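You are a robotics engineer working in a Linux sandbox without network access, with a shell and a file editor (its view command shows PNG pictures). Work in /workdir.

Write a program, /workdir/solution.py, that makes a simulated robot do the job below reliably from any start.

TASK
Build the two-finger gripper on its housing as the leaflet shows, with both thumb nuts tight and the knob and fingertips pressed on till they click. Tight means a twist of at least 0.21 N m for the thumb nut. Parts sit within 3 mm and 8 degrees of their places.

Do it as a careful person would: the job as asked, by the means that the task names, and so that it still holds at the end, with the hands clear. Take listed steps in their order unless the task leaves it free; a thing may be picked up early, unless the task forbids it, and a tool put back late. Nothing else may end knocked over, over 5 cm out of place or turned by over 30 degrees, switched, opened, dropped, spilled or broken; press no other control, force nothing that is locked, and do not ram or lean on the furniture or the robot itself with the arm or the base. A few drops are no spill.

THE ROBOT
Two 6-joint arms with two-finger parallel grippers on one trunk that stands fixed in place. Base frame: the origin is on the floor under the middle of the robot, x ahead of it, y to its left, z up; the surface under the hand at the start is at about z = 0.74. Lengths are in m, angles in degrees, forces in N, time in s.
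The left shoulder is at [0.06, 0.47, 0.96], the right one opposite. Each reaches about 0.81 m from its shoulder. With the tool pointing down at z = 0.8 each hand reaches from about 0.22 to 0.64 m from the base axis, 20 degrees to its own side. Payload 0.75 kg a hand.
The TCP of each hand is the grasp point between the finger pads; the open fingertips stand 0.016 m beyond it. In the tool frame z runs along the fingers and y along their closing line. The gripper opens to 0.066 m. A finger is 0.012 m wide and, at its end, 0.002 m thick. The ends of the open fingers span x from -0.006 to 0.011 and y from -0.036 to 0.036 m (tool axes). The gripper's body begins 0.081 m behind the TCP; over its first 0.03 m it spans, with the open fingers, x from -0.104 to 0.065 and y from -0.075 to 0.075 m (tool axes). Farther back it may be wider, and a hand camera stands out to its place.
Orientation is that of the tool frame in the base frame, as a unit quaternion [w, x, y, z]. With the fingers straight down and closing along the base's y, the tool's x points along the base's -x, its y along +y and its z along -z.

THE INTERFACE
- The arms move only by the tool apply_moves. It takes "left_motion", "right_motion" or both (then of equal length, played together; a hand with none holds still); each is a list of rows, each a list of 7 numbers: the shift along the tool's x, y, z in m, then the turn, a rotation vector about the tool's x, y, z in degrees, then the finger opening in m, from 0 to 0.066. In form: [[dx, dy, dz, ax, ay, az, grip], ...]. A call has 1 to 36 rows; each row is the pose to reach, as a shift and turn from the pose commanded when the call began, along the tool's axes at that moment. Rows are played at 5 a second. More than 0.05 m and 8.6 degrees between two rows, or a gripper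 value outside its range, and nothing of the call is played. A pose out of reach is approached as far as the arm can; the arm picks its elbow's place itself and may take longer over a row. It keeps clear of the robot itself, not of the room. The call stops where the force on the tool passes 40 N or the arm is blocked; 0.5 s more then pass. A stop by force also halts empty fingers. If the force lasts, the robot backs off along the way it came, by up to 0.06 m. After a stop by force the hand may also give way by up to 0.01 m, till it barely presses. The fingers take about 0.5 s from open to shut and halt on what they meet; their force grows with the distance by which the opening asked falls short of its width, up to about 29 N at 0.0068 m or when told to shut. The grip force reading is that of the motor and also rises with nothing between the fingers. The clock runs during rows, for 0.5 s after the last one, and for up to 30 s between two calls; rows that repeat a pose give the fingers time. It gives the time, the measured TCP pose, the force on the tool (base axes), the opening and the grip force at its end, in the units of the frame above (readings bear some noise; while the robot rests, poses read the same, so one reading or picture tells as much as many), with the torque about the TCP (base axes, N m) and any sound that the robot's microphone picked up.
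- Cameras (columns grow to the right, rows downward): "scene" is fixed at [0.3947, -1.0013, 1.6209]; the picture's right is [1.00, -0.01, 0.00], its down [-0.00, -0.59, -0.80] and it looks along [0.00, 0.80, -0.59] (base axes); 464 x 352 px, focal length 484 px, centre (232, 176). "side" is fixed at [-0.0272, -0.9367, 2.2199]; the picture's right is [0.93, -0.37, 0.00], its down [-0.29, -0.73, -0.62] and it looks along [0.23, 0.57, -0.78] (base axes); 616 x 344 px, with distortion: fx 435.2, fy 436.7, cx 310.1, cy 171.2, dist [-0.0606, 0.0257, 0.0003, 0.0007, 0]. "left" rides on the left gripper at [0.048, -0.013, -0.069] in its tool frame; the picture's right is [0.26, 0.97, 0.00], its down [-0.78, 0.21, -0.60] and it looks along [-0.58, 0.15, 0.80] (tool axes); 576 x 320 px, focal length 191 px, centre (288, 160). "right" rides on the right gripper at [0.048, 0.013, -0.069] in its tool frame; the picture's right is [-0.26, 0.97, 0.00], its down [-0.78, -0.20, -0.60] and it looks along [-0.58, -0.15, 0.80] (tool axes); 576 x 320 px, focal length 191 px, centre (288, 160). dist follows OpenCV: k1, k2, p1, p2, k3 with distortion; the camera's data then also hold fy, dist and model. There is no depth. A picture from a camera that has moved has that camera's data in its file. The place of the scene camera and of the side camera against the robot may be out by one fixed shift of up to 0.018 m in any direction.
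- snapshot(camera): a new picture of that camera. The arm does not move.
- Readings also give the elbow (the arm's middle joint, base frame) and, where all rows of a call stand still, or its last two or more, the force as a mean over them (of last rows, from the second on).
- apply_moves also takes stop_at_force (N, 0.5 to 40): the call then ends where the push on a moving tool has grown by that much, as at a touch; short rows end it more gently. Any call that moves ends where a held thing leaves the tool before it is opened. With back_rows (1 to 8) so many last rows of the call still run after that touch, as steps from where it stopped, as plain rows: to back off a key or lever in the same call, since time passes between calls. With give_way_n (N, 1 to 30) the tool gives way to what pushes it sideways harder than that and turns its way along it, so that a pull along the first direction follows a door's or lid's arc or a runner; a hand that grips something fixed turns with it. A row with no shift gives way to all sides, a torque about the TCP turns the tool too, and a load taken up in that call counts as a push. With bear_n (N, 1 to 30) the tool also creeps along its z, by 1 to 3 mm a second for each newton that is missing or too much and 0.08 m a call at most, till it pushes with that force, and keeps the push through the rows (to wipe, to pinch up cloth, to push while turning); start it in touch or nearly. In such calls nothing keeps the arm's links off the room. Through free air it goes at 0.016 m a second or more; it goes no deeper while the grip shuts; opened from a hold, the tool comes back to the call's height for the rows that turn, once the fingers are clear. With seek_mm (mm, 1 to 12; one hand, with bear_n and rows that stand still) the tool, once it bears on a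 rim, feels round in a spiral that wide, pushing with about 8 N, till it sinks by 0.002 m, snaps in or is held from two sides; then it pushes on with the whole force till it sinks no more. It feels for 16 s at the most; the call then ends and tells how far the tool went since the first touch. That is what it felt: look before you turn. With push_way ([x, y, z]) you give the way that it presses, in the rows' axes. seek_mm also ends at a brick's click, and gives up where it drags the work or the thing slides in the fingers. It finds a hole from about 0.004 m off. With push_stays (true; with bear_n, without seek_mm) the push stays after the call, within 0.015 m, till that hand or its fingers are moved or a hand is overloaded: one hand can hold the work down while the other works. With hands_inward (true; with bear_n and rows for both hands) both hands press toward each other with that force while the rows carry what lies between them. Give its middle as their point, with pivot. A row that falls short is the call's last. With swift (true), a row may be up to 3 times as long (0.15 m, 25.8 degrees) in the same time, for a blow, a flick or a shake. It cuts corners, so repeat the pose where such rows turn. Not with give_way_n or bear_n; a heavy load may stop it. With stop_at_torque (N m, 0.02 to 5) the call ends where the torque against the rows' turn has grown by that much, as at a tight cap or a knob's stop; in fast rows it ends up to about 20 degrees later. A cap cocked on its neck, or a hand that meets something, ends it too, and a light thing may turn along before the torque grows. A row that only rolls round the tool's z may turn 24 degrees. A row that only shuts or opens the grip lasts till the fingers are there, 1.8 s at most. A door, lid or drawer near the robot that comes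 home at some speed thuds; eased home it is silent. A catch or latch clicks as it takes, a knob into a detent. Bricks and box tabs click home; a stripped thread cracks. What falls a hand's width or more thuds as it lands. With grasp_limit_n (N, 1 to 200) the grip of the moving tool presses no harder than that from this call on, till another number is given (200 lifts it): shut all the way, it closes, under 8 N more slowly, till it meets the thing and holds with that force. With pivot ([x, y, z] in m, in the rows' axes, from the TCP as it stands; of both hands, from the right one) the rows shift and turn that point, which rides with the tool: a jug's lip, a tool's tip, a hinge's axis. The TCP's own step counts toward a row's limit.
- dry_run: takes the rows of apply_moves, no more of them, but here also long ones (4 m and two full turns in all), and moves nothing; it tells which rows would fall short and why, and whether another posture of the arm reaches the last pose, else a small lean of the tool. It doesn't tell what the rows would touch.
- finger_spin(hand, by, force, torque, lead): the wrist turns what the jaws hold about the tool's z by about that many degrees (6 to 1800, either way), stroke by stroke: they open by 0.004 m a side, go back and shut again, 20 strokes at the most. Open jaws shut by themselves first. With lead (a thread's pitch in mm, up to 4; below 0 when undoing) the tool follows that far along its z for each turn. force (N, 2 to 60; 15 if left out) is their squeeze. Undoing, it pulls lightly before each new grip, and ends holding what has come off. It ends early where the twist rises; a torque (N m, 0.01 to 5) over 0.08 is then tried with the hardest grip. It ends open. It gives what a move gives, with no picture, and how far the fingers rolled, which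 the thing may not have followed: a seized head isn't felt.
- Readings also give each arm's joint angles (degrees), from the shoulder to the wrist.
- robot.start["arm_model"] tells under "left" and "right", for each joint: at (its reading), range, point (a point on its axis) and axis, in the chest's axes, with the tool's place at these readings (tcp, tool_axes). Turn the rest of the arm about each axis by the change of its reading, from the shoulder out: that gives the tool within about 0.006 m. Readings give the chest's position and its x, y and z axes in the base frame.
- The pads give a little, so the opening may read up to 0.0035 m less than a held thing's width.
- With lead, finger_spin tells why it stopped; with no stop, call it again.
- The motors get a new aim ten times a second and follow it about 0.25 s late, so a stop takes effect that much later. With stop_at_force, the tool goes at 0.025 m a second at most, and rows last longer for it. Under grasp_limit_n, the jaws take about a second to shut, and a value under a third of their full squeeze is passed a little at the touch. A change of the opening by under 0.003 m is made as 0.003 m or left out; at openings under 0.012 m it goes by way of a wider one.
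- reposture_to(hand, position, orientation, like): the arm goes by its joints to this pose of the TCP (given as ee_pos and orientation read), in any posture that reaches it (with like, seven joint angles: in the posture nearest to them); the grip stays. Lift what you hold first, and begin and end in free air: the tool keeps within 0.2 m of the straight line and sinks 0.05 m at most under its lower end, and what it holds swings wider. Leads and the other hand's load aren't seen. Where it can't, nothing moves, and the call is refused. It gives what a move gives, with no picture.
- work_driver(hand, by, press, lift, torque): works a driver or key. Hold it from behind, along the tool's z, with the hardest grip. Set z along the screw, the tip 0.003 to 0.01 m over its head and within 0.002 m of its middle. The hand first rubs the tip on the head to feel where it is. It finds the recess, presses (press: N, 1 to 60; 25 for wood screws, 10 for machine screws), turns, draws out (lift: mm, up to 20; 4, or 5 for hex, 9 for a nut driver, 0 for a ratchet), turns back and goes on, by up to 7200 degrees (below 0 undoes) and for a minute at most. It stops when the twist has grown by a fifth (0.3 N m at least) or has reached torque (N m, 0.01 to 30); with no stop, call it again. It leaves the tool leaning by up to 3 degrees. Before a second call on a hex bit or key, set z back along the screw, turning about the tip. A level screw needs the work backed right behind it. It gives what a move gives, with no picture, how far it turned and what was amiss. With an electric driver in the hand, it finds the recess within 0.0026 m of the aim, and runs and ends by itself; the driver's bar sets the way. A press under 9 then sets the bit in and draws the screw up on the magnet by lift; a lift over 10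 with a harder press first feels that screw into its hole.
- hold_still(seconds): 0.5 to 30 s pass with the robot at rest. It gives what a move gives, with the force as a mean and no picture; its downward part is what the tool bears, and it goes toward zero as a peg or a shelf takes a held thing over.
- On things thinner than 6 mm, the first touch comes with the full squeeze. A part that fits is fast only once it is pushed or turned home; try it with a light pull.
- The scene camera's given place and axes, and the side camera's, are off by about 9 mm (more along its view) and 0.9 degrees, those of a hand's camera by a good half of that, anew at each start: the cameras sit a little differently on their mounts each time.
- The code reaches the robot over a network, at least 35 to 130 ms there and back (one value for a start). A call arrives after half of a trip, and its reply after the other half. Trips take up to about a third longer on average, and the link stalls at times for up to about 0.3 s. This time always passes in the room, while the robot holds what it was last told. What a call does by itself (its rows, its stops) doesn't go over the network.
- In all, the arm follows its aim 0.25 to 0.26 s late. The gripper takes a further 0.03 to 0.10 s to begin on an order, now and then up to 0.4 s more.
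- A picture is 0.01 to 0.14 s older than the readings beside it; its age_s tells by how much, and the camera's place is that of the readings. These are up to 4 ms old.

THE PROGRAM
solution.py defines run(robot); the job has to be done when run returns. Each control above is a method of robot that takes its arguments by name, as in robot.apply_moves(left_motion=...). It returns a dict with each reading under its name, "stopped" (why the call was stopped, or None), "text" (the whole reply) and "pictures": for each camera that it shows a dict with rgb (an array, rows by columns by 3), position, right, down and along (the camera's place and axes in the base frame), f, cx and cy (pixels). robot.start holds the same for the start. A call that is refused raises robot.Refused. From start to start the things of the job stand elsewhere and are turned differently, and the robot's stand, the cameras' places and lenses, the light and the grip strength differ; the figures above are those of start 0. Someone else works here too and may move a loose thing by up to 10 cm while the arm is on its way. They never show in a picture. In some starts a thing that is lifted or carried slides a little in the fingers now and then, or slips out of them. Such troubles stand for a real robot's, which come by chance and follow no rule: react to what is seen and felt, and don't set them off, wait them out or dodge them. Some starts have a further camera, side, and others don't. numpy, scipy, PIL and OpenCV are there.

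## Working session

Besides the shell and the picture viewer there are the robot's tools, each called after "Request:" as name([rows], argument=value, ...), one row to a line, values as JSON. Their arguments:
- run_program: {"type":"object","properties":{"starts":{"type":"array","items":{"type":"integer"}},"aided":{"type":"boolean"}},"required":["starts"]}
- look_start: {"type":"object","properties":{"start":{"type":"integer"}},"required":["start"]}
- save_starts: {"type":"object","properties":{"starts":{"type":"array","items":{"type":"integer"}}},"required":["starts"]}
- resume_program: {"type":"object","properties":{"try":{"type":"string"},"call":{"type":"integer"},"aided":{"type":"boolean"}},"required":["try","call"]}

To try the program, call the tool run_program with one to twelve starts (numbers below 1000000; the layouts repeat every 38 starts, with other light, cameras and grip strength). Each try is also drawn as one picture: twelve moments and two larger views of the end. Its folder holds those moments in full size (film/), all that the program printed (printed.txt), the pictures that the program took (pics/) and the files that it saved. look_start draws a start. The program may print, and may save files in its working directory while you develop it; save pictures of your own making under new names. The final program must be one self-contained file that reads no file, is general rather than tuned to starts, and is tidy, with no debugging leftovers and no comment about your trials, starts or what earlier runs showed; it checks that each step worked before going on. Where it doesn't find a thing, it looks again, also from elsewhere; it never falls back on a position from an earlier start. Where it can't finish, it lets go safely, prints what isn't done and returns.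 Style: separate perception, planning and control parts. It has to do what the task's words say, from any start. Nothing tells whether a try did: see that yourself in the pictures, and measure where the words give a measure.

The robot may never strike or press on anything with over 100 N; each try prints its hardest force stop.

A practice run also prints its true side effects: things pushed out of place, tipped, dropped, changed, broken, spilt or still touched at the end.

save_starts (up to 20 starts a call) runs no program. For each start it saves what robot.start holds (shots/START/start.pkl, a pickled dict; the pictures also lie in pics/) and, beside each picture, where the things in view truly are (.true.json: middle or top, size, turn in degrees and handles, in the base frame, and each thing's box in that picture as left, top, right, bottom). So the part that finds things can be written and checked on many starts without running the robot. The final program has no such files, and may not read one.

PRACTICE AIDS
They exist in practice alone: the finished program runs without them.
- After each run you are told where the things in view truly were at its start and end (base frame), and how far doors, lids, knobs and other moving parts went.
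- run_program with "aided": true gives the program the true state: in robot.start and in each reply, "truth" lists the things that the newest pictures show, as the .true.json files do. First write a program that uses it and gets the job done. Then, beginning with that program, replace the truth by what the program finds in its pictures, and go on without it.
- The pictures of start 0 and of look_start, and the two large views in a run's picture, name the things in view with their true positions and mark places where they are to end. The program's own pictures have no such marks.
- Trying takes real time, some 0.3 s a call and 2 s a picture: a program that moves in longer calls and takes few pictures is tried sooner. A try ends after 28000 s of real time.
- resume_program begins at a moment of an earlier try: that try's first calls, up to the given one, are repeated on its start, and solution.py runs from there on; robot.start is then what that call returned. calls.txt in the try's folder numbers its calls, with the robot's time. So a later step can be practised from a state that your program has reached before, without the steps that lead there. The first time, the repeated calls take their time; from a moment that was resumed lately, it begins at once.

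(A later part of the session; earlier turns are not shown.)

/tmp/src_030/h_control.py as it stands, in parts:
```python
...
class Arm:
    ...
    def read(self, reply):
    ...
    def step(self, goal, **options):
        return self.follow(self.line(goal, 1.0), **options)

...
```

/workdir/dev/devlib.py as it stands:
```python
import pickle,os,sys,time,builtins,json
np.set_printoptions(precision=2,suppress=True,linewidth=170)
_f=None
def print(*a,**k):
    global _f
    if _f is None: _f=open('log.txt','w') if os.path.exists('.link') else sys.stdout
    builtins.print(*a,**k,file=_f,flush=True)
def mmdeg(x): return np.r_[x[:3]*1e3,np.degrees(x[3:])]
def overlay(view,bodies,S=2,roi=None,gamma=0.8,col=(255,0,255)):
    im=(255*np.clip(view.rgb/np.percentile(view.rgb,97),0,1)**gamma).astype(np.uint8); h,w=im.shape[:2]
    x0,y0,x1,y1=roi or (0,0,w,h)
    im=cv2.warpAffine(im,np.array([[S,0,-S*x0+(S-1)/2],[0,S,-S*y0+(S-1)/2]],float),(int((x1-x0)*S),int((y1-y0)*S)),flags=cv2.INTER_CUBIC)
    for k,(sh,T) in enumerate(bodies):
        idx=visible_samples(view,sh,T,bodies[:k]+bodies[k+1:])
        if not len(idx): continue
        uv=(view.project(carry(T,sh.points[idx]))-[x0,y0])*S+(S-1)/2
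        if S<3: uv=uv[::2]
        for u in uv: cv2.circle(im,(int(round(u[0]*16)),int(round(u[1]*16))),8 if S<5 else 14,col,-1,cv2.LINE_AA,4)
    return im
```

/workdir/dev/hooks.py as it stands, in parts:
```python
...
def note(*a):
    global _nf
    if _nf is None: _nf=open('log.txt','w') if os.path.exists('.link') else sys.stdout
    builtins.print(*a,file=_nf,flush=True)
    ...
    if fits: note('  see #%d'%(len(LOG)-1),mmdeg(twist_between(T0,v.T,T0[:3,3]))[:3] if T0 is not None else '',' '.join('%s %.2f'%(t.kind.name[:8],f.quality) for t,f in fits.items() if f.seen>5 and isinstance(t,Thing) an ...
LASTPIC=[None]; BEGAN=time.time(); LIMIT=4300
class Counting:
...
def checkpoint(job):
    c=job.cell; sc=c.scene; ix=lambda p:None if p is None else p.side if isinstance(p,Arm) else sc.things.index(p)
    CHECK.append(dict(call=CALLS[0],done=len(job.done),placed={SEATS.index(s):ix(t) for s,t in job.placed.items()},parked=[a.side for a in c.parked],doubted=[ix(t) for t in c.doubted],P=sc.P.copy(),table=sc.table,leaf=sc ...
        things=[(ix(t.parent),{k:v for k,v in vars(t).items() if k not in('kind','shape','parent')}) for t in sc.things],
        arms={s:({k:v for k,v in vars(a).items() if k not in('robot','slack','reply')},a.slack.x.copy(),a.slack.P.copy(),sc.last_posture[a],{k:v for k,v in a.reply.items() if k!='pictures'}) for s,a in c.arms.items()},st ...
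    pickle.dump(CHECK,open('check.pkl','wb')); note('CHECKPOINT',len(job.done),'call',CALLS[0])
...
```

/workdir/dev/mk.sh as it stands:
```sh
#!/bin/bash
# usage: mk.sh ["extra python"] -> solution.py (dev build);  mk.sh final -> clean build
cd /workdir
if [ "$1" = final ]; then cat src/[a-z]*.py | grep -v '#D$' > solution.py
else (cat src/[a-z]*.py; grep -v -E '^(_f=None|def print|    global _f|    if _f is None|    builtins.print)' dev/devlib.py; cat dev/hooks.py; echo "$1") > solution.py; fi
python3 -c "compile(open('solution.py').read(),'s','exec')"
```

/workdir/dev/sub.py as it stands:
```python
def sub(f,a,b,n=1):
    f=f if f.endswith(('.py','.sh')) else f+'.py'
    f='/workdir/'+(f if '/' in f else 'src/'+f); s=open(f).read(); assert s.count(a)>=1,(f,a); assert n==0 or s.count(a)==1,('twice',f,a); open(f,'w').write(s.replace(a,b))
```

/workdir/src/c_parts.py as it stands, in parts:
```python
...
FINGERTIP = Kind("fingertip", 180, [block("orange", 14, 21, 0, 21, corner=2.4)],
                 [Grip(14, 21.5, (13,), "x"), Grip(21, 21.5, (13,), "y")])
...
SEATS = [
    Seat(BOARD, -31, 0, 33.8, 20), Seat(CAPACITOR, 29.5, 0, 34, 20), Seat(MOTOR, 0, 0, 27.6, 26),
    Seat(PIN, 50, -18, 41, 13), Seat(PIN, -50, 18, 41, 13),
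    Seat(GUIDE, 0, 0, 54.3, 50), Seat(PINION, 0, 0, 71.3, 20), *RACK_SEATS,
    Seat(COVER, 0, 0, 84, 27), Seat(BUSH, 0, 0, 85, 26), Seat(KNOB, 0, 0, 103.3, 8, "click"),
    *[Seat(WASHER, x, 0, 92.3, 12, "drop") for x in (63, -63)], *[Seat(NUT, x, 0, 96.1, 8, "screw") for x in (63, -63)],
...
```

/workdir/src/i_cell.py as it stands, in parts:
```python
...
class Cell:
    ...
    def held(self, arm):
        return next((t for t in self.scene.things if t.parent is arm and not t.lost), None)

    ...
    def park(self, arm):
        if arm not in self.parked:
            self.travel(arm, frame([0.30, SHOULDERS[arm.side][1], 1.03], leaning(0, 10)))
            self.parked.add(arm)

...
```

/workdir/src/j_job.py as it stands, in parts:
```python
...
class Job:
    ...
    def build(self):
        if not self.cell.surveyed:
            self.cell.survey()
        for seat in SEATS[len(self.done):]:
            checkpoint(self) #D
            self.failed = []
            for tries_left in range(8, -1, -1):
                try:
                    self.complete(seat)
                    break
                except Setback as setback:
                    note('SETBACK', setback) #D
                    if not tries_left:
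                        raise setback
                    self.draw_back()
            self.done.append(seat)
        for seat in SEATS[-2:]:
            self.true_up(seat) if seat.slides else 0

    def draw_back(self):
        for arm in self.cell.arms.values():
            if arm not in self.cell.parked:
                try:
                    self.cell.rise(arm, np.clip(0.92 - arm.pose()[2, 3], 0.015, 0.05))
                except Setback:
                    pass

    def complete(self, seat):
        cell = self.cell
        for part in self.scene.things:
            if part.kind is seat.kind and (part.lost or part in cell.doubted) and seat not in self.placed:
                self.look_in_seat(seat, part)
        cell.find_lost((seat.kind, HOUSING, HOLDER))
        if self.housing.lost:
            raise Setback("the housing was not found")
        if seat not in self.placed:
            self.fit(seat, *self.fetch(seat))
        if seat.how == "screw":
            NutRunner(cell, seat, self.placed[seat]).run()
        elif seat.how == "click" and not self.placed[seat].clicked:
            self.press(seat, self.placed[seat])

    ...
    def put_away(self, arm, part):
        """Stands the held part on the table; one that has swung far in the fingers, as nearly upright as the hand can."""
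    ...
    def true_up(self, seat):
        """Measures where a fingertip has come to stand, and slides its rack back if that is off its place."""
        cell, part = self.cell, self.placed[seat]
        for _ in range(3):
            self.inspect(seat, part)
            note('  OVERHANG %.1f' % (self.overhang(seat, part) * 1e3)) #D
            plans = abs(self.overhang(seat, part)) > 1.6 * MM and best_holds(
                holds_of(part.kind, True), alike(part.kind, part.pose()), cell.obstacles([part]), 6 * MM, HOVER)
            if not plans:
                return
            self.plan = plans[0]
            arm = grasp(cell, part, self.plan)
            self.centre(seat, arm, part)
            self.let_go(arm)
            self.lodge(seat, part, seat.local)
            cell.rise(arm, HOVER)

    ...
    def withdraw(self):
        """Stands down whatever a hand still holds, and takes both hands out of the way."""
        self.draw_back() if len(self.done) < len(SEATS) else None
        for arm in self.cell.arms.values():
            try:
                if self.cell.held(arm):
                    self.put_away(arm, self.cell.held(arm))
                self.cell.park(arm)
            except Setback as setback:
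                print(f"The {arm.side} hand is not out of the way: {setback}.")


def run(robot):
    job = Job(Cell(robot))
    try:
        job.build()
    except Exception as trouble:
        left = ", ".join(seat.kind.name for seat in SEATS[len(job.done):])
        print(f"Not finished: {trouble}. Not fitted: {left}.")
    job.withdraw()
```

```bash
cd /workdir; cat src/f_finding.py
```

```text
# ======================================================================================
# Perception: finding things
# ======================================================================================

# Ranges of brightness, red over green and blue over green, all as logarithms against the table's wood.
COLOURS = {
    "black": ((-9, -0.2, -0.25), (-0.8, 0.2, 0.28)), "blue": ((-0.8, -0.7, 0.3), (0.2, -0.35, 0.7)),
    "brass": ((-1.4, 0.08, -1.6), (0.2, 0.33, -0.25)), "green": ((-1.9, -0.9, -0.9), (-0.4, -0.14, 0.03)),
    "navy": ((-1.6, -0.4, 0.36), (-0.3, 0.05, 1.2)), "orange": ((-1.1, 0.38, -1.2), (0.0, 0.66, -0.2)),
    "red": ((-1.3, 0.55, -0.2), (-0.1, 1.3, 0.25)), "slate": ((-1.4, -0.26, 0.18), (-0.35, -0.09, 0.38)),
    "steel": ((-0.85, -0.2, -0.08), (0.5, 0.04, 0.28)), "white": ((-0.15, -0.19, 0.07), (0.6, -0.06, 0.26))}
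COLOUR_BLUR = np.array([0.15, 0.04, 0.05], np.float32)
WHOLE_TABLE = (0.17, 0.74, -0.62, 0.62)


def around(place, reach):
    """The region of the table within reach of a place."""
    return max(place[0] - reach, WHOLE_TABLE[0]), place[0] + reach, place[1] - reach, place[1] + reach


def silhouette(view, bodies, grow):
    """The pixels that bodies cover, and those within grow of them."""
    mask = np.zeros(view.size[::-1], np.uint8)
    for shape, T in bodies:
        for solid in shape.solids:
            corners = carry(T, solid.corners)
            corners = corners[(corners - view.eye) @ view.T[:3, 2] > 2 * MM]
            if len(corners) > 2:
                cv2.fillConvexPoly(mask, cv2.convexHull(np.clip(view.project(corners), -2e4, 2e4).round().astype(np.int32)), 1)
    return cv2.dilate(mask, np.ones((2 * grow + 1,) * 2, np.uint8)) > 0


class Clues:
    """A view's colours against the table's and its edges, wherever nothing known explains them."""

    def __init__(self, view):
        self.view = view
        rgb = cv2.GaussianBlur(view.rgb.astype(np.float32), (0, 0), 0.7)
        red, green, blue = np.moveaxis(rgb, 2, 0)
        warm = (red > 1.15 * blue) & (green > 1.04 * blue) & (red > 0.5 * np.percentile(red[::4, ::4], 80))
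        logs = np.log((rgb / (np.median(rgb[warm], 0) if warm.any() else np.float32(200)) + 0.1) / 1.1)
        hues = np.dstack([logs.mean(2), logs[..., 0] - logs[..., 1], logs[..., 2] - logs[..., 1]]).astype(np.float32)
        wooden = np.exp(-0.5 * ((hues / np.float32([0.35, 0.05, 0.07])) ** 2).sum(2))
        level = cv2.GaussianBlur(hues * wooden[..., None], (0, 0), 12) / (cv2.GaussianBlur(wooden, (0, 0), 12)[..., None] + 0.01)
        off = np.maximum(np.abs(hues - level) - np.float32([0.05, 0.01, 0.02]), 0) / np.float32([0.13, 0.025, 0.04])
        self.hues = packed(np.dstack([hues, np.exp(-0.5 * (off ** 2).sum(2))]))
        gx, gy = (cv2.Sobel(view.tones / np.float32(4000), cv2.CV_32F, *order) / 8 for order in ((1, 0), (0, 1)))
        tensor = np.dstack([(gx * gx).sum(2), (gx * gy).sum(2), (gy * gy).sum(2)])
        energy = tensor[..., :1] + tensor[..., 2:]
        self.edges = packed(1.3 * tensor / (energy + 0.25 * cv2.dilate(energy, np.ones((5, 5)))[..., None] + 0.024 ** 2))
        self.jaws = silhouette(view, view.jaws(), 5)
        self.explain([], None)

    def explain(self, bodies, table):
        """Leaves open what is neither one of the bodies nor beyond the table's bounds."""
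        closed = self.jaws | silhouette(self.view, bodies, 1)
        if table:
            x, y, _ = np.moveaxis(self.view.on_level(np.indices(self.view.size).T, TABLE), 2, 0)
            closed |= (x < table[0]) | (x > table[1]) | (y < table[2]) | (y > table[3])
        self.open = packed(~closed)

    def colour(self, pixels, names):
        """From 1 where pixels have the named colours to -1 where they have not."""
        hues = sample(self.hues, pixels)
        low, high = (np.array([COLOURS[name][k] for name in names], np.float32) for k in (0, 1))
        within = np.exp(-0.5 * (((hues[..., :3] - np.clip(hues[..., :3], low, high)) / COLOUR_BLUR) ** 2).sum(-1))
        return within * (2 - 1.4 * hues[..., 3]) - 1

    def rate(self, shape, T, shifts):
        """For a shape at T moved by each shift: the evidence of its edges, that of its colours, and how much of it shows."""
        view, eye = self.view, carry(inverse(T), self.view.eye)
        chosen = np.flatnonzero(shape.outline(eye)[0])
        chosen = chosen[::len(chosen) // 160 + 1]
        chosen = chosen[~shape.hides(eye, shape.points[chosen])]
        faces, names, angle = shape.surface(eye, 50)
        if not len(chosen) or not len(faces):
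            return np.zeros((3, len(shifts)))
        points = carry(T, shape.points[chosen])
        along = view.project(points + 0.1 * shape.steps[chosen] @ T[:3, :3].T) - view.project(points)
        lengths, (tx, ty) = np.linalg.norm(along, axis=1), unit(along).T
        pixels = view.project(points + shifts[:, None])
        edges = (sample(self.edges, pixels) * np.c_[ty * ty - 0.4 * tx * tx, -2.8 * tx * ty, tx * tx - 0.4 * ty * ty]).sum(2)
        edges = (edges * sample(self.open, pixels)) @ lengths / (lengths.sum() + 1e-9)
        pixels = view.project(carry(T, faces) + shifts[:, None])
        shown = sample(self.open, pixels)
        size = view.focal * np.sqrt(angle * len(faces))
        return size * np.array([edges, (self.colour(pixels, names) * shown).mean(1), shown.mean(1)])


class Sighting:
    """A pose at which pictures show a kind of thing, and how well they do."""

    def __init__(self, shape, pose, evidence, clues):
        self.pose, self.middle, self.clues = pose, carry(pose, shape.middle), clues
        self.score = merit(evidence)
        self.edges, self.colour = evidence[:2] / (evidence[2] + 6)
        quality = self.score / (evidence[2] + 6)
        self.likely = self.edges > 0.24 and quality > 0.24 and self.score > 6
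        self.certain = self.edges > 0.3 and quality > 0.35 and self.score > 16


def merit(evidence):
    edges, colour, shown = evidence
    return edges + 0.35 * colour - 0.22 * shown


def level_grid(x0, x1, y0, y1, pitch):
    x, y = np.meshgrid(np.arange(x0, x1 + 1e-9, pitch), np.arange(y0, y1 + 1e-9, pitch), indexing="ij")
    return np.dstack([x, y, 0 * x])


def likely_places(shape, rest, all_clues, region):
    """Places in a region of the table, those first at which the pictures have most of a shape's colour."""
    pitch, corners = 4 * MM, carry(rest, shape.corners)
    grid, height = level_grid(*region, pitch) + TABLE * UP, min(corners[:, 2].max(), 0.055)
    names = shape.surface(shape.middle + [0.1, 0.1, 0.3], 50)[1]
    name = "steel" if names.count("steel") > 0.7 * len(names) else max(sorted(set(names) - {"steel"}), key=names.count)
    total, weight = np.zeros(grid.shape[:2]), np.zeros(grid.shape[:2])
    for clues in all_clues:
        for share in (0.25, 0.7):
            pixels = clues.view.project(grid + share * height * UP)
            shown = sample(clues.open, pixels) * np.minimum(0.25 / np.linalg.norm(grid - clues.view.eye, axis=2), 1) ** 3
            value = np.maximum(clues.colour(pixels, [name]), 0)
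            if name == "steel":
                value = (value + sample(clues.edges, pixels)[..., ::2].sum(2)) / 2
            total, weight = total + shown * value, weight + shown
    width = np.ptp(corners[:, :2], axis=0).max()
    heat = cv2.GaussianBlur(total / (weight + 1), (0, 0), width / 4.5 / pitch)
    heat -= 0.7 * cv2.GaussianBlur(heat, (0, 0), (width / 2 + 8 * MM) / pitch)
    peaks = np.argwhere((heat >= cv2.dilate(heat, np.ones((7, 7)))) & (heat > 0.01))
    return [grid[i, j] for i, j in sorted(peaks, key=lambda p: -heat[tuple(p)])]


def best_clues(all_clues, point, count=5):
    """The views that show a point best."""
    def worth(clues):
        ring = clues.view.project(point + disc(40, 0, sides=8) * MM)
        return sample(clues.open, ring[None]).mean() / max(np.linalg.norm(point - clues.view.eye), 0.2) ** 2

    return [c for c in sorted(all_clues, key=worth, reverse=True)[:count] if worth(c) > 1.5]


def search(shape, rest, period, clues, place, radius):
    """The best pose of a shape that rests on the table within radius of a place, turned any way."""
    corners = carry(rest, shape.corners)
    centred = frame(np.r_[-(corners.min(0) + corners.max(0))[:2] / 2, 0]) @ rest
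    reach = np.ptp(corners[:, :2], axis=0).max() / 2

    def best(yaws, about, span, pitch):
        shifts = level_grid(-span, span, -span, span, pitch).reshape(-1, 3)
        results = []
        for yaw in yaws:
            evidence = sum(c.rate(shape, about_z(yaw, about) @ centred, shifts) for c in clues)
            k = merit(evidence).argmax()
            results.append((merit(evidence)[k], yaw, about + shifts[k], evidence[:, k]))
        return sorted(results, key=lambda r: -r[0])

    pitch = max(reach / 16, 1.6 * MM)
    step = min(np.degrees(2 * pitch / reach), period / 3) if period else 0
    starts = []
    for result in best(np.arange(0, period, step) if period else [0], place, radius, pitch):
        if len(starts) < 3 and all(abs(wrap(result[1] - other[1], period)) > 2.1 * step for other in starts):
            starts.append(result)
    finals = []
    for _, yaw, about, _ in starts:
        for share in (0.4, 0.15):
            final = best(yaw + step * share * np.arange(-1, 2) if period else [0], about, 4 * pitch * share, pitch * share)[0]
            _, yaw, about, _ = final
        finals.append(final)
    _, yaw, about, evidence = max(finals, key=lambda r: r[0])
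    return Sighting(shape, about_z(yaw, about) @ centred, evidence, clues)


def sightings(shape, period, all_clues, region, rest=np.eye(4), views=5, places=10):
    """Where in a region the pictures show a shape, the best first."""
    found = []
    apart = np.ptp(carry(rest, shape.corners)[:, :2], axis=0).max() / 2 + 6 * MM
    for place in likely_places(shape, rest, all_clues, region)[:places]:
        clues = best_clues(all_clues, place + 0.01 * UP, views)
        if clues and all(np.linalg.norm((s.middle - place)[:2]) > apart for s in found if s.likely):
            found.append(search(shape, rest, period, clues, place, 8 * MM + 0.4 * shape.radius))
            if found[-1].certain and found[-1].edges > 0.44:
                break
    return sorted(found, key=lambda s: -s.score)


@functools.cache
def toppled(kind):
    """The poses in which a part may rest on the table once it has fallen over."""
    solids, corners, poses = kind.shape.solids, kind.shape.corners, []
    centre = np.average([s.middle for s in solids], 0, [np.ptp(s.corners, axis=0).prod() for s in solids])
    for yaw in np.arange(0, max(kind.period, 1), 90):
        R = axis_turn(1, np.arange(60, 121)) @ axis_turn(2, yaw)
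        height = ((centre - corners) @ R[:, 2].T).max(0)
        for k in 1 + np.flatnonzero((height[1:-1] < height[:-2]) & (height[1:-1] < height[2:])):
            poses.append(frame(-(corners @ R[k, 2]).min() * UP, R[k]))
    return poses


def bare_table(all_clues):
    """A grid on the table, and how surely the pictures show bare wood at its points: at best, and on average."""
    grid = level_grid(0.1, 0.9, -0.75, 0.75, 4 * MM) + TABLE * UP
    wood, shown = [], []
    for clues in all_clues:
        near, pixels = np.linalg.norm(grid - clues.view.eye, axis=2) < 0.5, clues.view.project(grid)
        wood.append(near * sample(clues.hues[..., 3] * ~clues.jaws, pixels))
        shown.append(near * sample(packed(~clues.jaws), pixels))
    return grid, np.max(wood, 0), np.sum(wood, 0) / (np.sum(shown, 0) + 0.01)


def table_bounds(grid, wood):
    """The table's edges, as met on the way out from its middle. An edge in the platform's shadow is taken to lie under it."""
    x, y = grid[:, 0, 0], grid[0, :, 1]
    near = x[(np.median(wood[:, np.abs(y) < 0.45], 1) < 0.6) & (x < 0.32)].max(initial=0) + 8 * MM
    off = np.median(wood[np.abs(x - 0.45) < 0.15], 0) < 0.4
    return (near if near > 0.2 else 0.175, 0.8,
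            y[off & (y < -0.55)].max(initial=-0.75) + 0.01, y[off & (y > 0.55)].min(initial=0.75) - 0.01)


def leaflet_pose(grid, wood):
    """The middle of the leaflet's lower edge: bare wood before and beside it, none behind."""
    pitch, half = grid[1, 0, 0] - grid[0, 0, 0], LEAFLET_WIDTH * MM / 2
    local = level_grid(-0.1, 0.1, -0.28, 0.28, pitch)
    best = -np.inf, None
    for yaw in np.arange(-25, 25.1, 1.0):
        x, y, _ = np.moveaxis(local @ about_z(yaw)[:3, :3], 2, 0)
        pattern = ((x > -0.015) & (x < 0.06) & (np.abs(y) < half + 0.015)) * np.where((x > 0) & (np.abs(y) < half), -1, 1)
        fit = cv2.filter2D(wood - 0.5, -1, pattern.astype(np.float32), borderType=cv2.BORDER_CONSTANT)
        fit[(grid[..., 0] < 0.45) | (grid[..., 0] > 0.78)] = -np.inf
        best = max(best, (fit.max(), about_z(yaw, grid.reshape(-1, 3)[fit.argmax()])), key=lambda b: b[0])
    return best[1]


class Survey:
    """Finds things in a set of views and enters them in the scene."""

    def __init__(self, scene):
        self.scene, self.clues = scene, []

    def add(self, views):
        self.clues += [Clues(view) for view in views]
        self.register()

    def register(self):
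        """Sets each view's pose by the things that it shows."""
        for clues in self.clues:
            before = self.scene.state()
            self.scene.observe(clues.view, self.scene.in_view(clues.view, 0.35))
            self.scene.restore(before)
        self.explain()

    def explain(self):
        for clues in self.clues:
            clues.explain(self.scene.bodies(clues.view) + self.scene.fixtures, self.scene.table)

    def enter(self, thing, sighting, arms=None, views=3):
        """Enters a thing where it was sighted, unless its edges fail to fit the pictures closely. Tells whether it did."""
        scene, first = self.scene, sighting.clues[0].view
        looks = [clues.view for arm in arms or sorted(scene.arms, key=lambda a: a is not first.arm)
                 for clues in best_clues([c for c in self.clues if c.view.arm is arm], sighting.pose[:3, 3], views)]
        before, poses = scene.state(), [view.tool for view in looks]
        scene.sight(thing, sighting.pose, first)
        fits = [scene.observe(view, [thing])[thing] for view in looks]
        quality = sum(fit.quality * fit.seen ** 2 for fit in fits) / (sum(fit.seen ** 2 for fit in fits) + 20)
        note('  enter', thing.kind.name, '%.2f' % quality, *['%.2f/%d' % (f.quality, f.seen) for f in fits]) if quality < 0.55 else 0 #D
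        self.quality = quality #D
        if quality < (FAIR - 0.04 if sighting.likely else FAIR + 0.07):
            scene.restore(before)
            for view, tool in zip(looks, poses):
                view.refresh(tool)
        self.register() if thing.shape.radius > 0.05 else self.explain()
        return not thing.lost

    def locate(self, housing):
        """Finds the housing, by the arm that sees it best."""
        found = sightings(housing.shape, 360, self.clues, (0.25, 0.62, -0.35, 0.35), views=1)
        return any(self.enter(housing, s, [s.clues[0].view.arm], 6) for s in found if s.likely)

    def calibrate(self, housing, views):
        """Learns an arm's errors from its pictures of the housing."""
        for view in views:
            before, pose = self.scene.state(), housing.pose()
            if self.scene.observe(view, [housing])[housing].quality < SURE:
                self.scene.restore(before)
                view.refresh()
                seen = search(housing.shape, np.eye(4), 360, [Clues(view)], pose[:3, 3], 45 * MM)
                if seen.likely:
                    self.scene.align(housing, seen.pose @ about_z(180 * round(yaw_of(inverse(pose) @ seen.pose) / 180)), view, spread(4, 2))
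                note('  aligned', seen.likely, mmdeg(twist_between(pose, seen.pose, pose[:3, 3]))) #D
                self.scene.observe(view, [housing])
        self.add(views)

    def lay_out(self, housing):
        """Finds which way round the housing stands, the table's bounds and the leaflet."""
        housing.lost, place = True, housing.pose()[:3, 3]
        self.explain()
        again = search(housing.shape, np.eye(4), 360, best_clues(self.clues, place), place, 5 * MM)
        if abs(yaw_of(inverse(again.pose) @ housing.local)) > 90:
            housing.local = housing.local @ about_z(180)
        housing.lost = False
        grid, best, mean = bare_table(self.clues)
        self.scene.table = table_bounds(grid, mean)
        self.scene.fixtures[1:] = [(LEAFLET, leaflet_pose(grid, best))]
        self.explain()

    def candidates(self, thing, region):
        """Sightings of a thing, the best first. A part that was seen before may have toppled since."""
        found = sightings(self.scene.with_load(thing), thing.kind.period, self.clues, region)
        for rest in toppled(thing.kind) if thing.kind.grips and thing.was_seen() else ():
            found += sightings(thing.shape, 360, self.clues, region, rest, places=4)
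        return sorted(found, key=lambda s: -s.score)
```

```bash
cd /workdir; cat > /tmp/ed1.py <<'EOF'
exec(open('dev/sub.py').read())
sub('j_job','''            checkpoint(self) #D
            self.failed = []
            for tries_left in range(8, -1, -1):
                try:
                    self.complete(seat)
                    break
                except Setback as setback:
                    note('SETBACK', setback) #D
                    if not tries_left:
                        raise setback
                    self.draw_back()
            self.done.append(seat)
        for seat in SEATS[-2:]:
            self.true_up(seat) if seat.slides else 0
''','''            checkpoint(self) #D
            self.persist(self.complete, seat)
            self.done.append(seat)
        checkpoint(self) #D
        for seat in self.done:
            if seat.kind is FINGERTIP:
                self.persist(self.true_up, seat)

    def persist(self, step, seat):
        """Takes a step for a seat, and takes it up again after each setback."""
        self.failed = []
        for tries_left in range(8, -1, -1):
            try:
                return step(seat)
            except Setback as setback:
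                note('SETBACK', setback) #D
                if not tries_left:
                    raise setback
                self.draw_back()
''')
sub('j_job','''        cell = self.cell
        for part in self.scene.things:
            if part.kind is seat.kind and (part.lost''','''        cell = self.cell
        cell.doubted -= set(self.placed.values())
        for part in self.scene.things:
            if part.kind is seat.kind and (part.lost''')
sub('j_job','''        cell, part = self.cell, self.placed[seat]
        for _ in range(3):
''','''        self.complete(seat)
        cell, part = self.cell, self.placed[seat]
        for _ in range(3):
''')
sub('j_job','''        self.draw_back() if len(self.done) < len(SEATS) else None
        for arm in self.cell.arms.values():
            try:
                if self.cell.held(arm):
                    self.put_away(arm, self.cell.held(arm))
                self.cell.park(arm)
            except Setback as setback:
                print(f"The {arm.side} hand is not out of the way: {setback}.")
''','''        for arm in self.cell.arms.values():
            try:
                if self.cell.held(arm):
                    self.put_away(arm, self.cell.held(arm))
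                self.cell.park(arm)
            except Exception as trouble:
                print(f"The {arm.side} hand is not out of the way: {trouble}.")
''')
sub('j_job','''                note('SETBACK', setback) #D
                if not tries_left:
                    raise setback
                self.draw_back()
''','''                note('SETBACK', setback) #D
                self.draw_back()
                if not tries_left:
                    raise setback
''')
sub('j_job','''        print(f"Not finished: {trouble}. Not fitted: {left}.")''','''        print(f"Not finished: {trouble}. Still to be fitted: {left or 'nothing'}.")''')
EOF
python3 /tmp/ed1.py; sed -i 's/LIMIT=4300/LIMIT=5000/' dev/hooks.py; cat src/g_planning2.py; cat dev/lint.py | head -40
```

```text
# ======================================================================================
# Planning: how to hold a part
# ======================================================================================

LEANS = (0, 8, -8, 15, -15, 22, -22, 29, -29, 36, -36, 43, -43)
CANTS = (0, 5, -5, 10, -10, 15, -15)
SKEWS = (0, 10, -10, 20, -20)
YAWS = range(0, 360, 15)
HOVER = 30 * MM


class Hold:
    """A tool pose in a part's frame, the fingers closing across one of its grips.

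    With cant they don't close level, and with skew not square to the faces. Such holds reach farther but are less exact.
    """

    def __init__(self, grip, heading, lean, depth, cant=0, skew=0):
        self.lean, self.cant, self.skew, self.width = lean, cant, skew, grip.width * MM
        R = axis_turn(2, heading + skew) @ axis_turn(0, cant) @ leaning(0, lean)
        along, side, askew = np.radians(np.abs([lean, cant, skew]))
        drop = (JAW_TIP * MM - PAD[2]) * np.cos(along) + 4.8 * MM * np.sin(along) + self.width / 2 * np.sin(side)
        self.local = frame(np.array([grip.x, grip.y, grip.top - depth]) * MM + drop * UP - R @ PAD, R)
        self.squared = frame(self.local[:3, 3], leaning(heading, lean))
        self.span = self.width / np.cos(askew) + (14 * np.tan(askew) + 0.7 * depth * np.tan(side)) * MM
        self.exact = not (cant or skew or grip.in_hole)
        self.cost = (grip.cost + (lean / 12) ** 2 + max(-lean, 0) / 10 + (cant / 6) ** 2 + (skew / 8) ** 2
                     + 0.4 * (grip.depths[0] - depth) + (not self.exact))
        self.possible = (self.span < 0.0605 and (not cant or depth - grip.width * np.sin(side) > 3.3)
                         and not (grip.in_hole and (skew or abs(lean) > 25)))

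    def opening(self, gap):
        return min(self.span + 2 * gap, FULL_OPENING)


@functools.cache
def holds_of(kind, exact):
    """The exact holds of a kind of part, or all of them, the best first."""
    cants, skews = ((0,), (0,)) if exact or kind.period < 90 else (CANTS, SKEWS)
    holds = [Hold(grip, heading, lean, depth, cant, skew) for grip in kind.grips for depth in grip.depths
             for heading in (grip.headings if kind.period > 180 else grip.headings[:1])
             for lean in LEANS for cant in cants for skew in skews]
    return sorted([hold for hold in holds if hold.possible and (hold.exact or not exact)], key=lambda hold: hold.cost)


def alike(kind, T):
    """The poses that can't be told from T."""
    step = kind.period or 15
    return np.array([T @ about_z(a) for a in np.arange(0, 359, step)])


def posture_cost(side, tools, rise):
    """How awkward tool poses are, with room to rise above them; infinite where they can't be reached."""
    cost = np.zeros(len(tools))
    for T in (tools, raised(tools, rise)):
        q = backward(side, T)
        limit = np.minimum(q - JOINT_LOW, JOINT_HIGH - q)[:, [0, 1, 3, 4, 5]].min(1)
        spare = REACH - wrist_distance(side, T)
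        now = (6 * np.clip(1 - spare / 0.05, 0, 1) ** 3 + 3 * np.clip(1 - limit / 20, 0, 1) ** 2 + 4 * np.maximum(3.5 - limit, 0)
               + (q[:, 3] / 60) ** 2 + (q[:, 5] / 150) ** 2)
        cost = np.maximum(cost, np.where((spare > 0) & (limit > 0.5) & (q[:, 2] < JOINT_HIGH[2] - 5), now, np.inf))
    return cost


def best_stance(side, hold, poses, obstacles, gap, rise, bound=np.inf):
    """Of a part's alike poses, the one at which a hold is best taken or let go, and its cost."""
    tools = poses @ hold.local
    costs = posture_cost(side, tools, rise)
    points, margins = hand_points(hold.opening(gap))
    best = bound, None
    for k in np.argsort(costs):
        if costs[k] >= best[0]:
            break
        room = obstacles.clearance([raised(tools[k], h) for h in (0, 0.012, 0.03)], points, margins, 5 * MM)
        cost = costs[k] + 0.25 * (5 - room / MM) ** 2
        if room > 0.7 * MM and cost < best[0]:
            best = cost, poses[k]
    return best if best[1] is not None else (np.inf, None)


class Transfer:
    """One arm taking a part with one hold from one pose to another."""

    def __init__(self, cost, side, hold, start, goal):
        self.cost, self.side, self.hold, self.start, self.goal = cost, side, hold, start, goal


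def plan_transfer(kind, starts, goals, rise, obstacles, failed=()):
    """The best single transfer from any of the starts to any of the goals, or None. It shuns the likes of those that failed."""
    best, bound = None, np.inf
    for hold in holds_of(kind, True):
        for side in SHOULDERS:
            cost = hold.cost + 2 * sum((old.side, old.hold.lean) == (side, hold.lean) for old in failed)
            if posture_cost(side, goals @ hold.local, rise).min() + cost >= bound:
                continue
            take, start = best_stance(side, hold, starts, obstacles, 6 * MM, HOVER, bound - cost)
            if start is not None:
                put, goal = best_stance(side, hold, goals, obstacles, 2.5 * MM, rise, bound - cost - take)
                if goal is not None:
                    bound = cost + take + put
                    best = Transfer(bound, side, hold, start, goal)
    return best


def free_spots(kind, obstacles, table):
    """Poses for standing a part on the table, by place and yaw, and how crowded each is; infinite where there is no room."""
    pitch, low, high = 4 * MM, kind.shape.low / MM, kind.shape.high / MM
    grid = level_grid(0.1, 0.7, -0.56, 0.56, pitch)[..., :2]
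    room = np.minimum(obstacles.level_distance(grid), 4 * (grid[..., 0] - max(table[0] if table else 0.27, 0.2) - 0.012))
    poses = np.tile([about_z(yaw) for yaw in YAWS], (17 * 43, 1, 1, 1))
    poses[..., :3, 3] = level_grid(0.24, 0.56, -0.42, 0.42, 0.02).reshape(-1, 1, 3) + TABLE * UP
    foot = box_points(low[0], high[0], low[1], high[1], 0, 0, 12)[:, :2] * MM
    cells = np.round((foot @ poses[..., :2, :2].swapaxes(-1, -2) + poses[..., None, :2, 3] - grid[0, 0]) / pitch).astype(int)
    room = room[cells[..., 0], cells[..., 1]].min(-1)
    usable = (room > 12 * MM).any(1)
    return poses[usable], np.where(room > 12 * MM, 5 * np.clip(1 - room / 0.06, 0, 1) ** 2, np.inf)[usable]


def spot_costs(side, hold, spots):
    poses, crowding = spots
    return posture_cost(side, (poses @ hold.local).reshape(-1, 4, 4), HOVER).reshape(crowding.shape) + crowding


def plan_set_down(side, hold, spots, obstacles):
    """A roomy place, and a way round, for standing a held part on the table. None if there is none."""
    poses = spots[0].reshape(-1, 4, 4)
    costs = spot_costs(side, hold, spots).ravel() + 4 * np.linalg.norm(poses[:, :2, 3] - [0.4, 0], axis=1)
    for k in np.argsort(costs)[:1500:7]:
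        if np.isfinite(costs[k]) and best_stance(side, hold, raised(poses[k:k + 1], 4 * MM), obstacles, 6 * MM, HOVER)[1] is not None:
            return poses[k]
    return None


def best_holds(holds, poses, obstacles, gap, rise):
    """For each arm, the few holds that suit a part best at any of these poses, as transfers that go nowhere."""
    found, tools = [], (poses @ np.array([hold.local for hold in holds])[:, None]).reshape(-1, 4, 4)
    for side in SHOULDERS:
        least = posture_cost(side, tools, rise).reshape(len(holds), -1).min(1) + [hold.cost for hold in holds]
        options, bound = [], np.inf
        for k in np.argsort(least):
            if least[k] >= bound or len(options) == 8:
                break
            cost, pose = best_stance(side, holds[k], poses, obstacles, gap, rise, bound - holds[k].cost)
            if pose is not None:
                options.append(Transfer(cost + holds[k].cost, side, holds[k], pose, pose))
                bound = min(bound, options[-1].cost + 4)
        found += sorted(options, key=lambda o: o.cost + o.hold.cost)[:4]
    return sorted(found, key=lambda o: o.cost)


def ways_to_take(kind, pose, obstacles):
    return best_holds(holds_of(kind, False), alike(kind, pose), obstacles, 6 * MM, HOVER)


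def plan_removal(kind, pose, spots, obstacles):
    """A transfer of a part to a roomy place, or None."""
    for take in ways_to_take(kind, pose, obstacles):
        take.goal = plan_set_down(take.side, take.hold, spots, obstacles)
        if take.goal is not None:
            return take
    return None


def plan_righting(kind, pose, spots, obstacles):
    """A transfer that stands a toppled part up, or so nearly that it settles upright when let go. None if there is none."""
    holds = []
    for grip in kind.grips:
        for heading, lean in [(h, a) for h in grip.headings for a in (-29, -36, -43, -50, -57, -64, 43, 50, 57)]:
            hold = Hold(grip, heading, lean, grip.depths[0])
            tool = pose @ hold.local
            lift = max(TABLE + 1.5 * MM - carry(tool, hand_points(hold.opening(6 * MM))[0])[:, 2].min(), 0)
            if lift < 4.5 * MM and abs(tool[2, 1]) < 0.15 and not grip.in_hole:
                hold.local, hold.cost = inverse(pose) @ raised(tool, lift), grip.cost + lift / MM + (lean / 25) ** 2
                holds.append(hold)
    takes = [take for hold in holds for take in best_holds([hold], pose[None], obstacles, 6 * MM, HOVER)]
    for tilt in (0, 7, 14):
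        for take in sorted(takes, key=lambda t: t.cost):
            eased = copy.copy(take.hold)
            eased.local = eased.local @ frame(PAD, axis_turn(1, np.sign(eased.lean) * tilt)) @ frame(-PAD)
            spot = plan_set_down(take.side, eased, spots, obstacles)
            if spot is not None:
                take.goal = spot @ eased.local @ inverse(take.hold.local)
                return take
    return None


def plan_relay(kind, takes, puts, spots, obstacles):
    """The best spot on the table for passing a part from one of the takes to one of the puts, as two transfers, or None."""
    turns = round(kind.period / 15) if kind.period > 90 else 1
    tables = [np.array([spot_costs(leg.side, leg.hold, spots).reshape(len(spots[0]), -1, turns).min(1).ravel()
                        + leg.cost + leg.hold.cost for leg in legs]) for legs in (takes, puts)]
    least = tables[0].min(0) + tables[1].min(0)

    def end(legs, costs, spot):
        for k in [k for k in np.argsort(costs)[:8] if np.isfinite(costs[k])]:
            cost, pose = best_stance(legs[k].side, legs[k].hold, alike(kind, spot), obstacles, 6 * MM, HOVER)
            if pose is not None:
                return costs[k], Transfer(legs[k].cost + cost, legs[k].side, legs[k].hold, legs[k].start, pose)
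        return np.inf, None

    best, bound = None, np.inf
    for k in np.argsort(least)[:400]:
        if least[k] >= bound - 1:
            break
        spot = spots[0][k // turns, k % turns]
        first, down = end(takes, tables[0][:, k], spot)
        second, up = end(puts, tables[1][:, k], spot) if down else (np.inf, None)
        if first + second < bound:
            best, bound = (down, Transfer(up.cost, up.side, up.hold, up.goal, up.start)), first + second
    return best


def plan_staging(kind, pose, spots, goals, rise, obstacles):
    """Two transfers by way of a spot on the table, or None. Where need be, the second only brings the part nearer its goal."""
    takes, puts = ways_to_take(kind, pose, obstacles), best_holds(holds_of(kind, True), goals, obstacles, 2.5 * MM, rise)
    if not takes or not puts or not len(spots[0]):
        return None
    legs = plan_relay(kind, takes, puts, spots, obstacles)
    if legs or {leg.side for leg in takes} & {leg.side for leg in puts}:
        return legs
    far = [hold for hold in holds_of(kind, False) if not hold.skew and hold.cant % 10 == 0]
    takes += [take for hold in far for take in best_holds([hold], alike(kind, pose), obstacles, 6 * MM, HOVER)]
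    return plan_relay(kind, takes, [Transfer(hold.cost, puts[0].side, hold, goals[0], goals[0]) for hold in far], spots, obstacles)


def hinders(body, kind, legs):
    """Whether a body stands in the way of these transfers."""
    obstacles = Obstacles([body])
    return any(obstacles.clearance([raised(pose @ leg.hold.local, h) for h in (0, 0.012, 0.03)],
                                   *hand_points(leg.hold.opening(6 * MM))) < 0.7 * MM
               for leg in legs for pose in (leg.start, leg.goal)
               ) or obstacles.level_distance(carry(legs[0].goal, kind.shape.points)[:, :2]).min() < 13 * MM


def plan_press(top, obstacles):
    """The arm, its tool pose and the point of its shut fingers for pressing straight down on a point. None if there is none."""
    options = []
    for lean in LEANS:
        point = np.array([3.7 + 4.8 * np.sign(lean), 0, JAW_TIP]) * MM
        tools = np.array([frame(top - R @ point, R) for R in (leaning(heading, lean) for heading in range(0, 360, 15))])
        for side in SHOULDERS:
            options += [(cost + (lean / 10) ** 2, side, T, point) for cost, T in zip(posture_cost(side, tools, HOVER), tools)]
    for cost, side, T, point in sorted(options, key=lambda o: o[0]):
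        if np.isfinite(cost) and obstacles.clearance(T, *hand_points(0)) > 3 * MM:
            return side, T, point
    return None
import ast,builtins,sys,symtable,re
src=open('solution.py').read(); t=ast.parse(src)
top=symtable.symtable(src,'s','exec'); G={s.get_name() for s in top.get_symbols() if s.is_assigned() or s.is_imported() or s.is_namespace()}|set(dir(builtins))
def walk(tb):
    for s in tb.get_symbols():
        if s.is_global() and s.is_referenced() and s.get_name() not in G: print('undefined',s.get_name(),'in',tb.get_name())
        if tb.get_type()=='function' and s.is_local() and not s.is_referenced() and not s.is_parameter() and s.get_name()!='_' and not any(s.get_name() in [x.get_name() for x in c.get_symbols()] for c in tb.get_children()): print('unused local',s.get_name(),'in',tb.get_name())
    for c in tb.get_children(): walk(c)
walk(top)
if len(sys.argv)>1:
    names=[n.name for n in ast.walk(t) if isinstance(n,(ast.FunctionDef,ast.ClassDef))]+[s for s in G-set(dir(builtins))]+[n.attr for n in ast.walk(t) if isinstance(n,ast.Attribute) and isinstance(n.ctx,ast.Store)]
    for n in sorted(set(names)):
        if len(re.findall(r'\b%s\b'%n,src))<2: print('unused',n)
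attrs={n.attr for n in ast.walk(t) if isinstance(n,ast.Attribute) and isinstance(n.ctx,ast.Load)}
known={n.name for n in ast.walk(t) if isinstance(n,(ast.FunctionDef,ast.ClassDef))}|{n.attr for n in ast.walk(t) if isinstance(n,ast.Attribute) and isinstance(n.ctx,ast.Store)}
import numpy as np,cv2
for m in (np,np.ndarray,np.linalg,cv2,list,dict,set,str): known|=set(dir(m))
print('unknown attrs',sorted(attrs-known))
```

```bash
cd /workdir; dev/mk.sh final; python3 dev/lint.py all | grep -v 'unused local'; dev/mk.sh; rm -rf /tmp/src_031; cp -r src /tmp/src_031; df -h /workdir | tail -1
```

```text
unknown attrs ['AIM', 'DOUBT', 'FAINT', 'GAP', 'JOINT_DOUBT', 'JOINT_DRIFT', 'JOINT_FLEX', 'Refused', 'SCALES', 'STIFFNESS', 'TIGHT', 'TREMOR', 'TREMOR_TRAVEL', 'apply_moves', 'as_matrix', 'as_quat', 'as_rotvec', 'cache', 'from_matrix', 'from_quat', 'reposture_to', 'snapshot']
/dev/vda        252G  6.9G   75G   9% /
```

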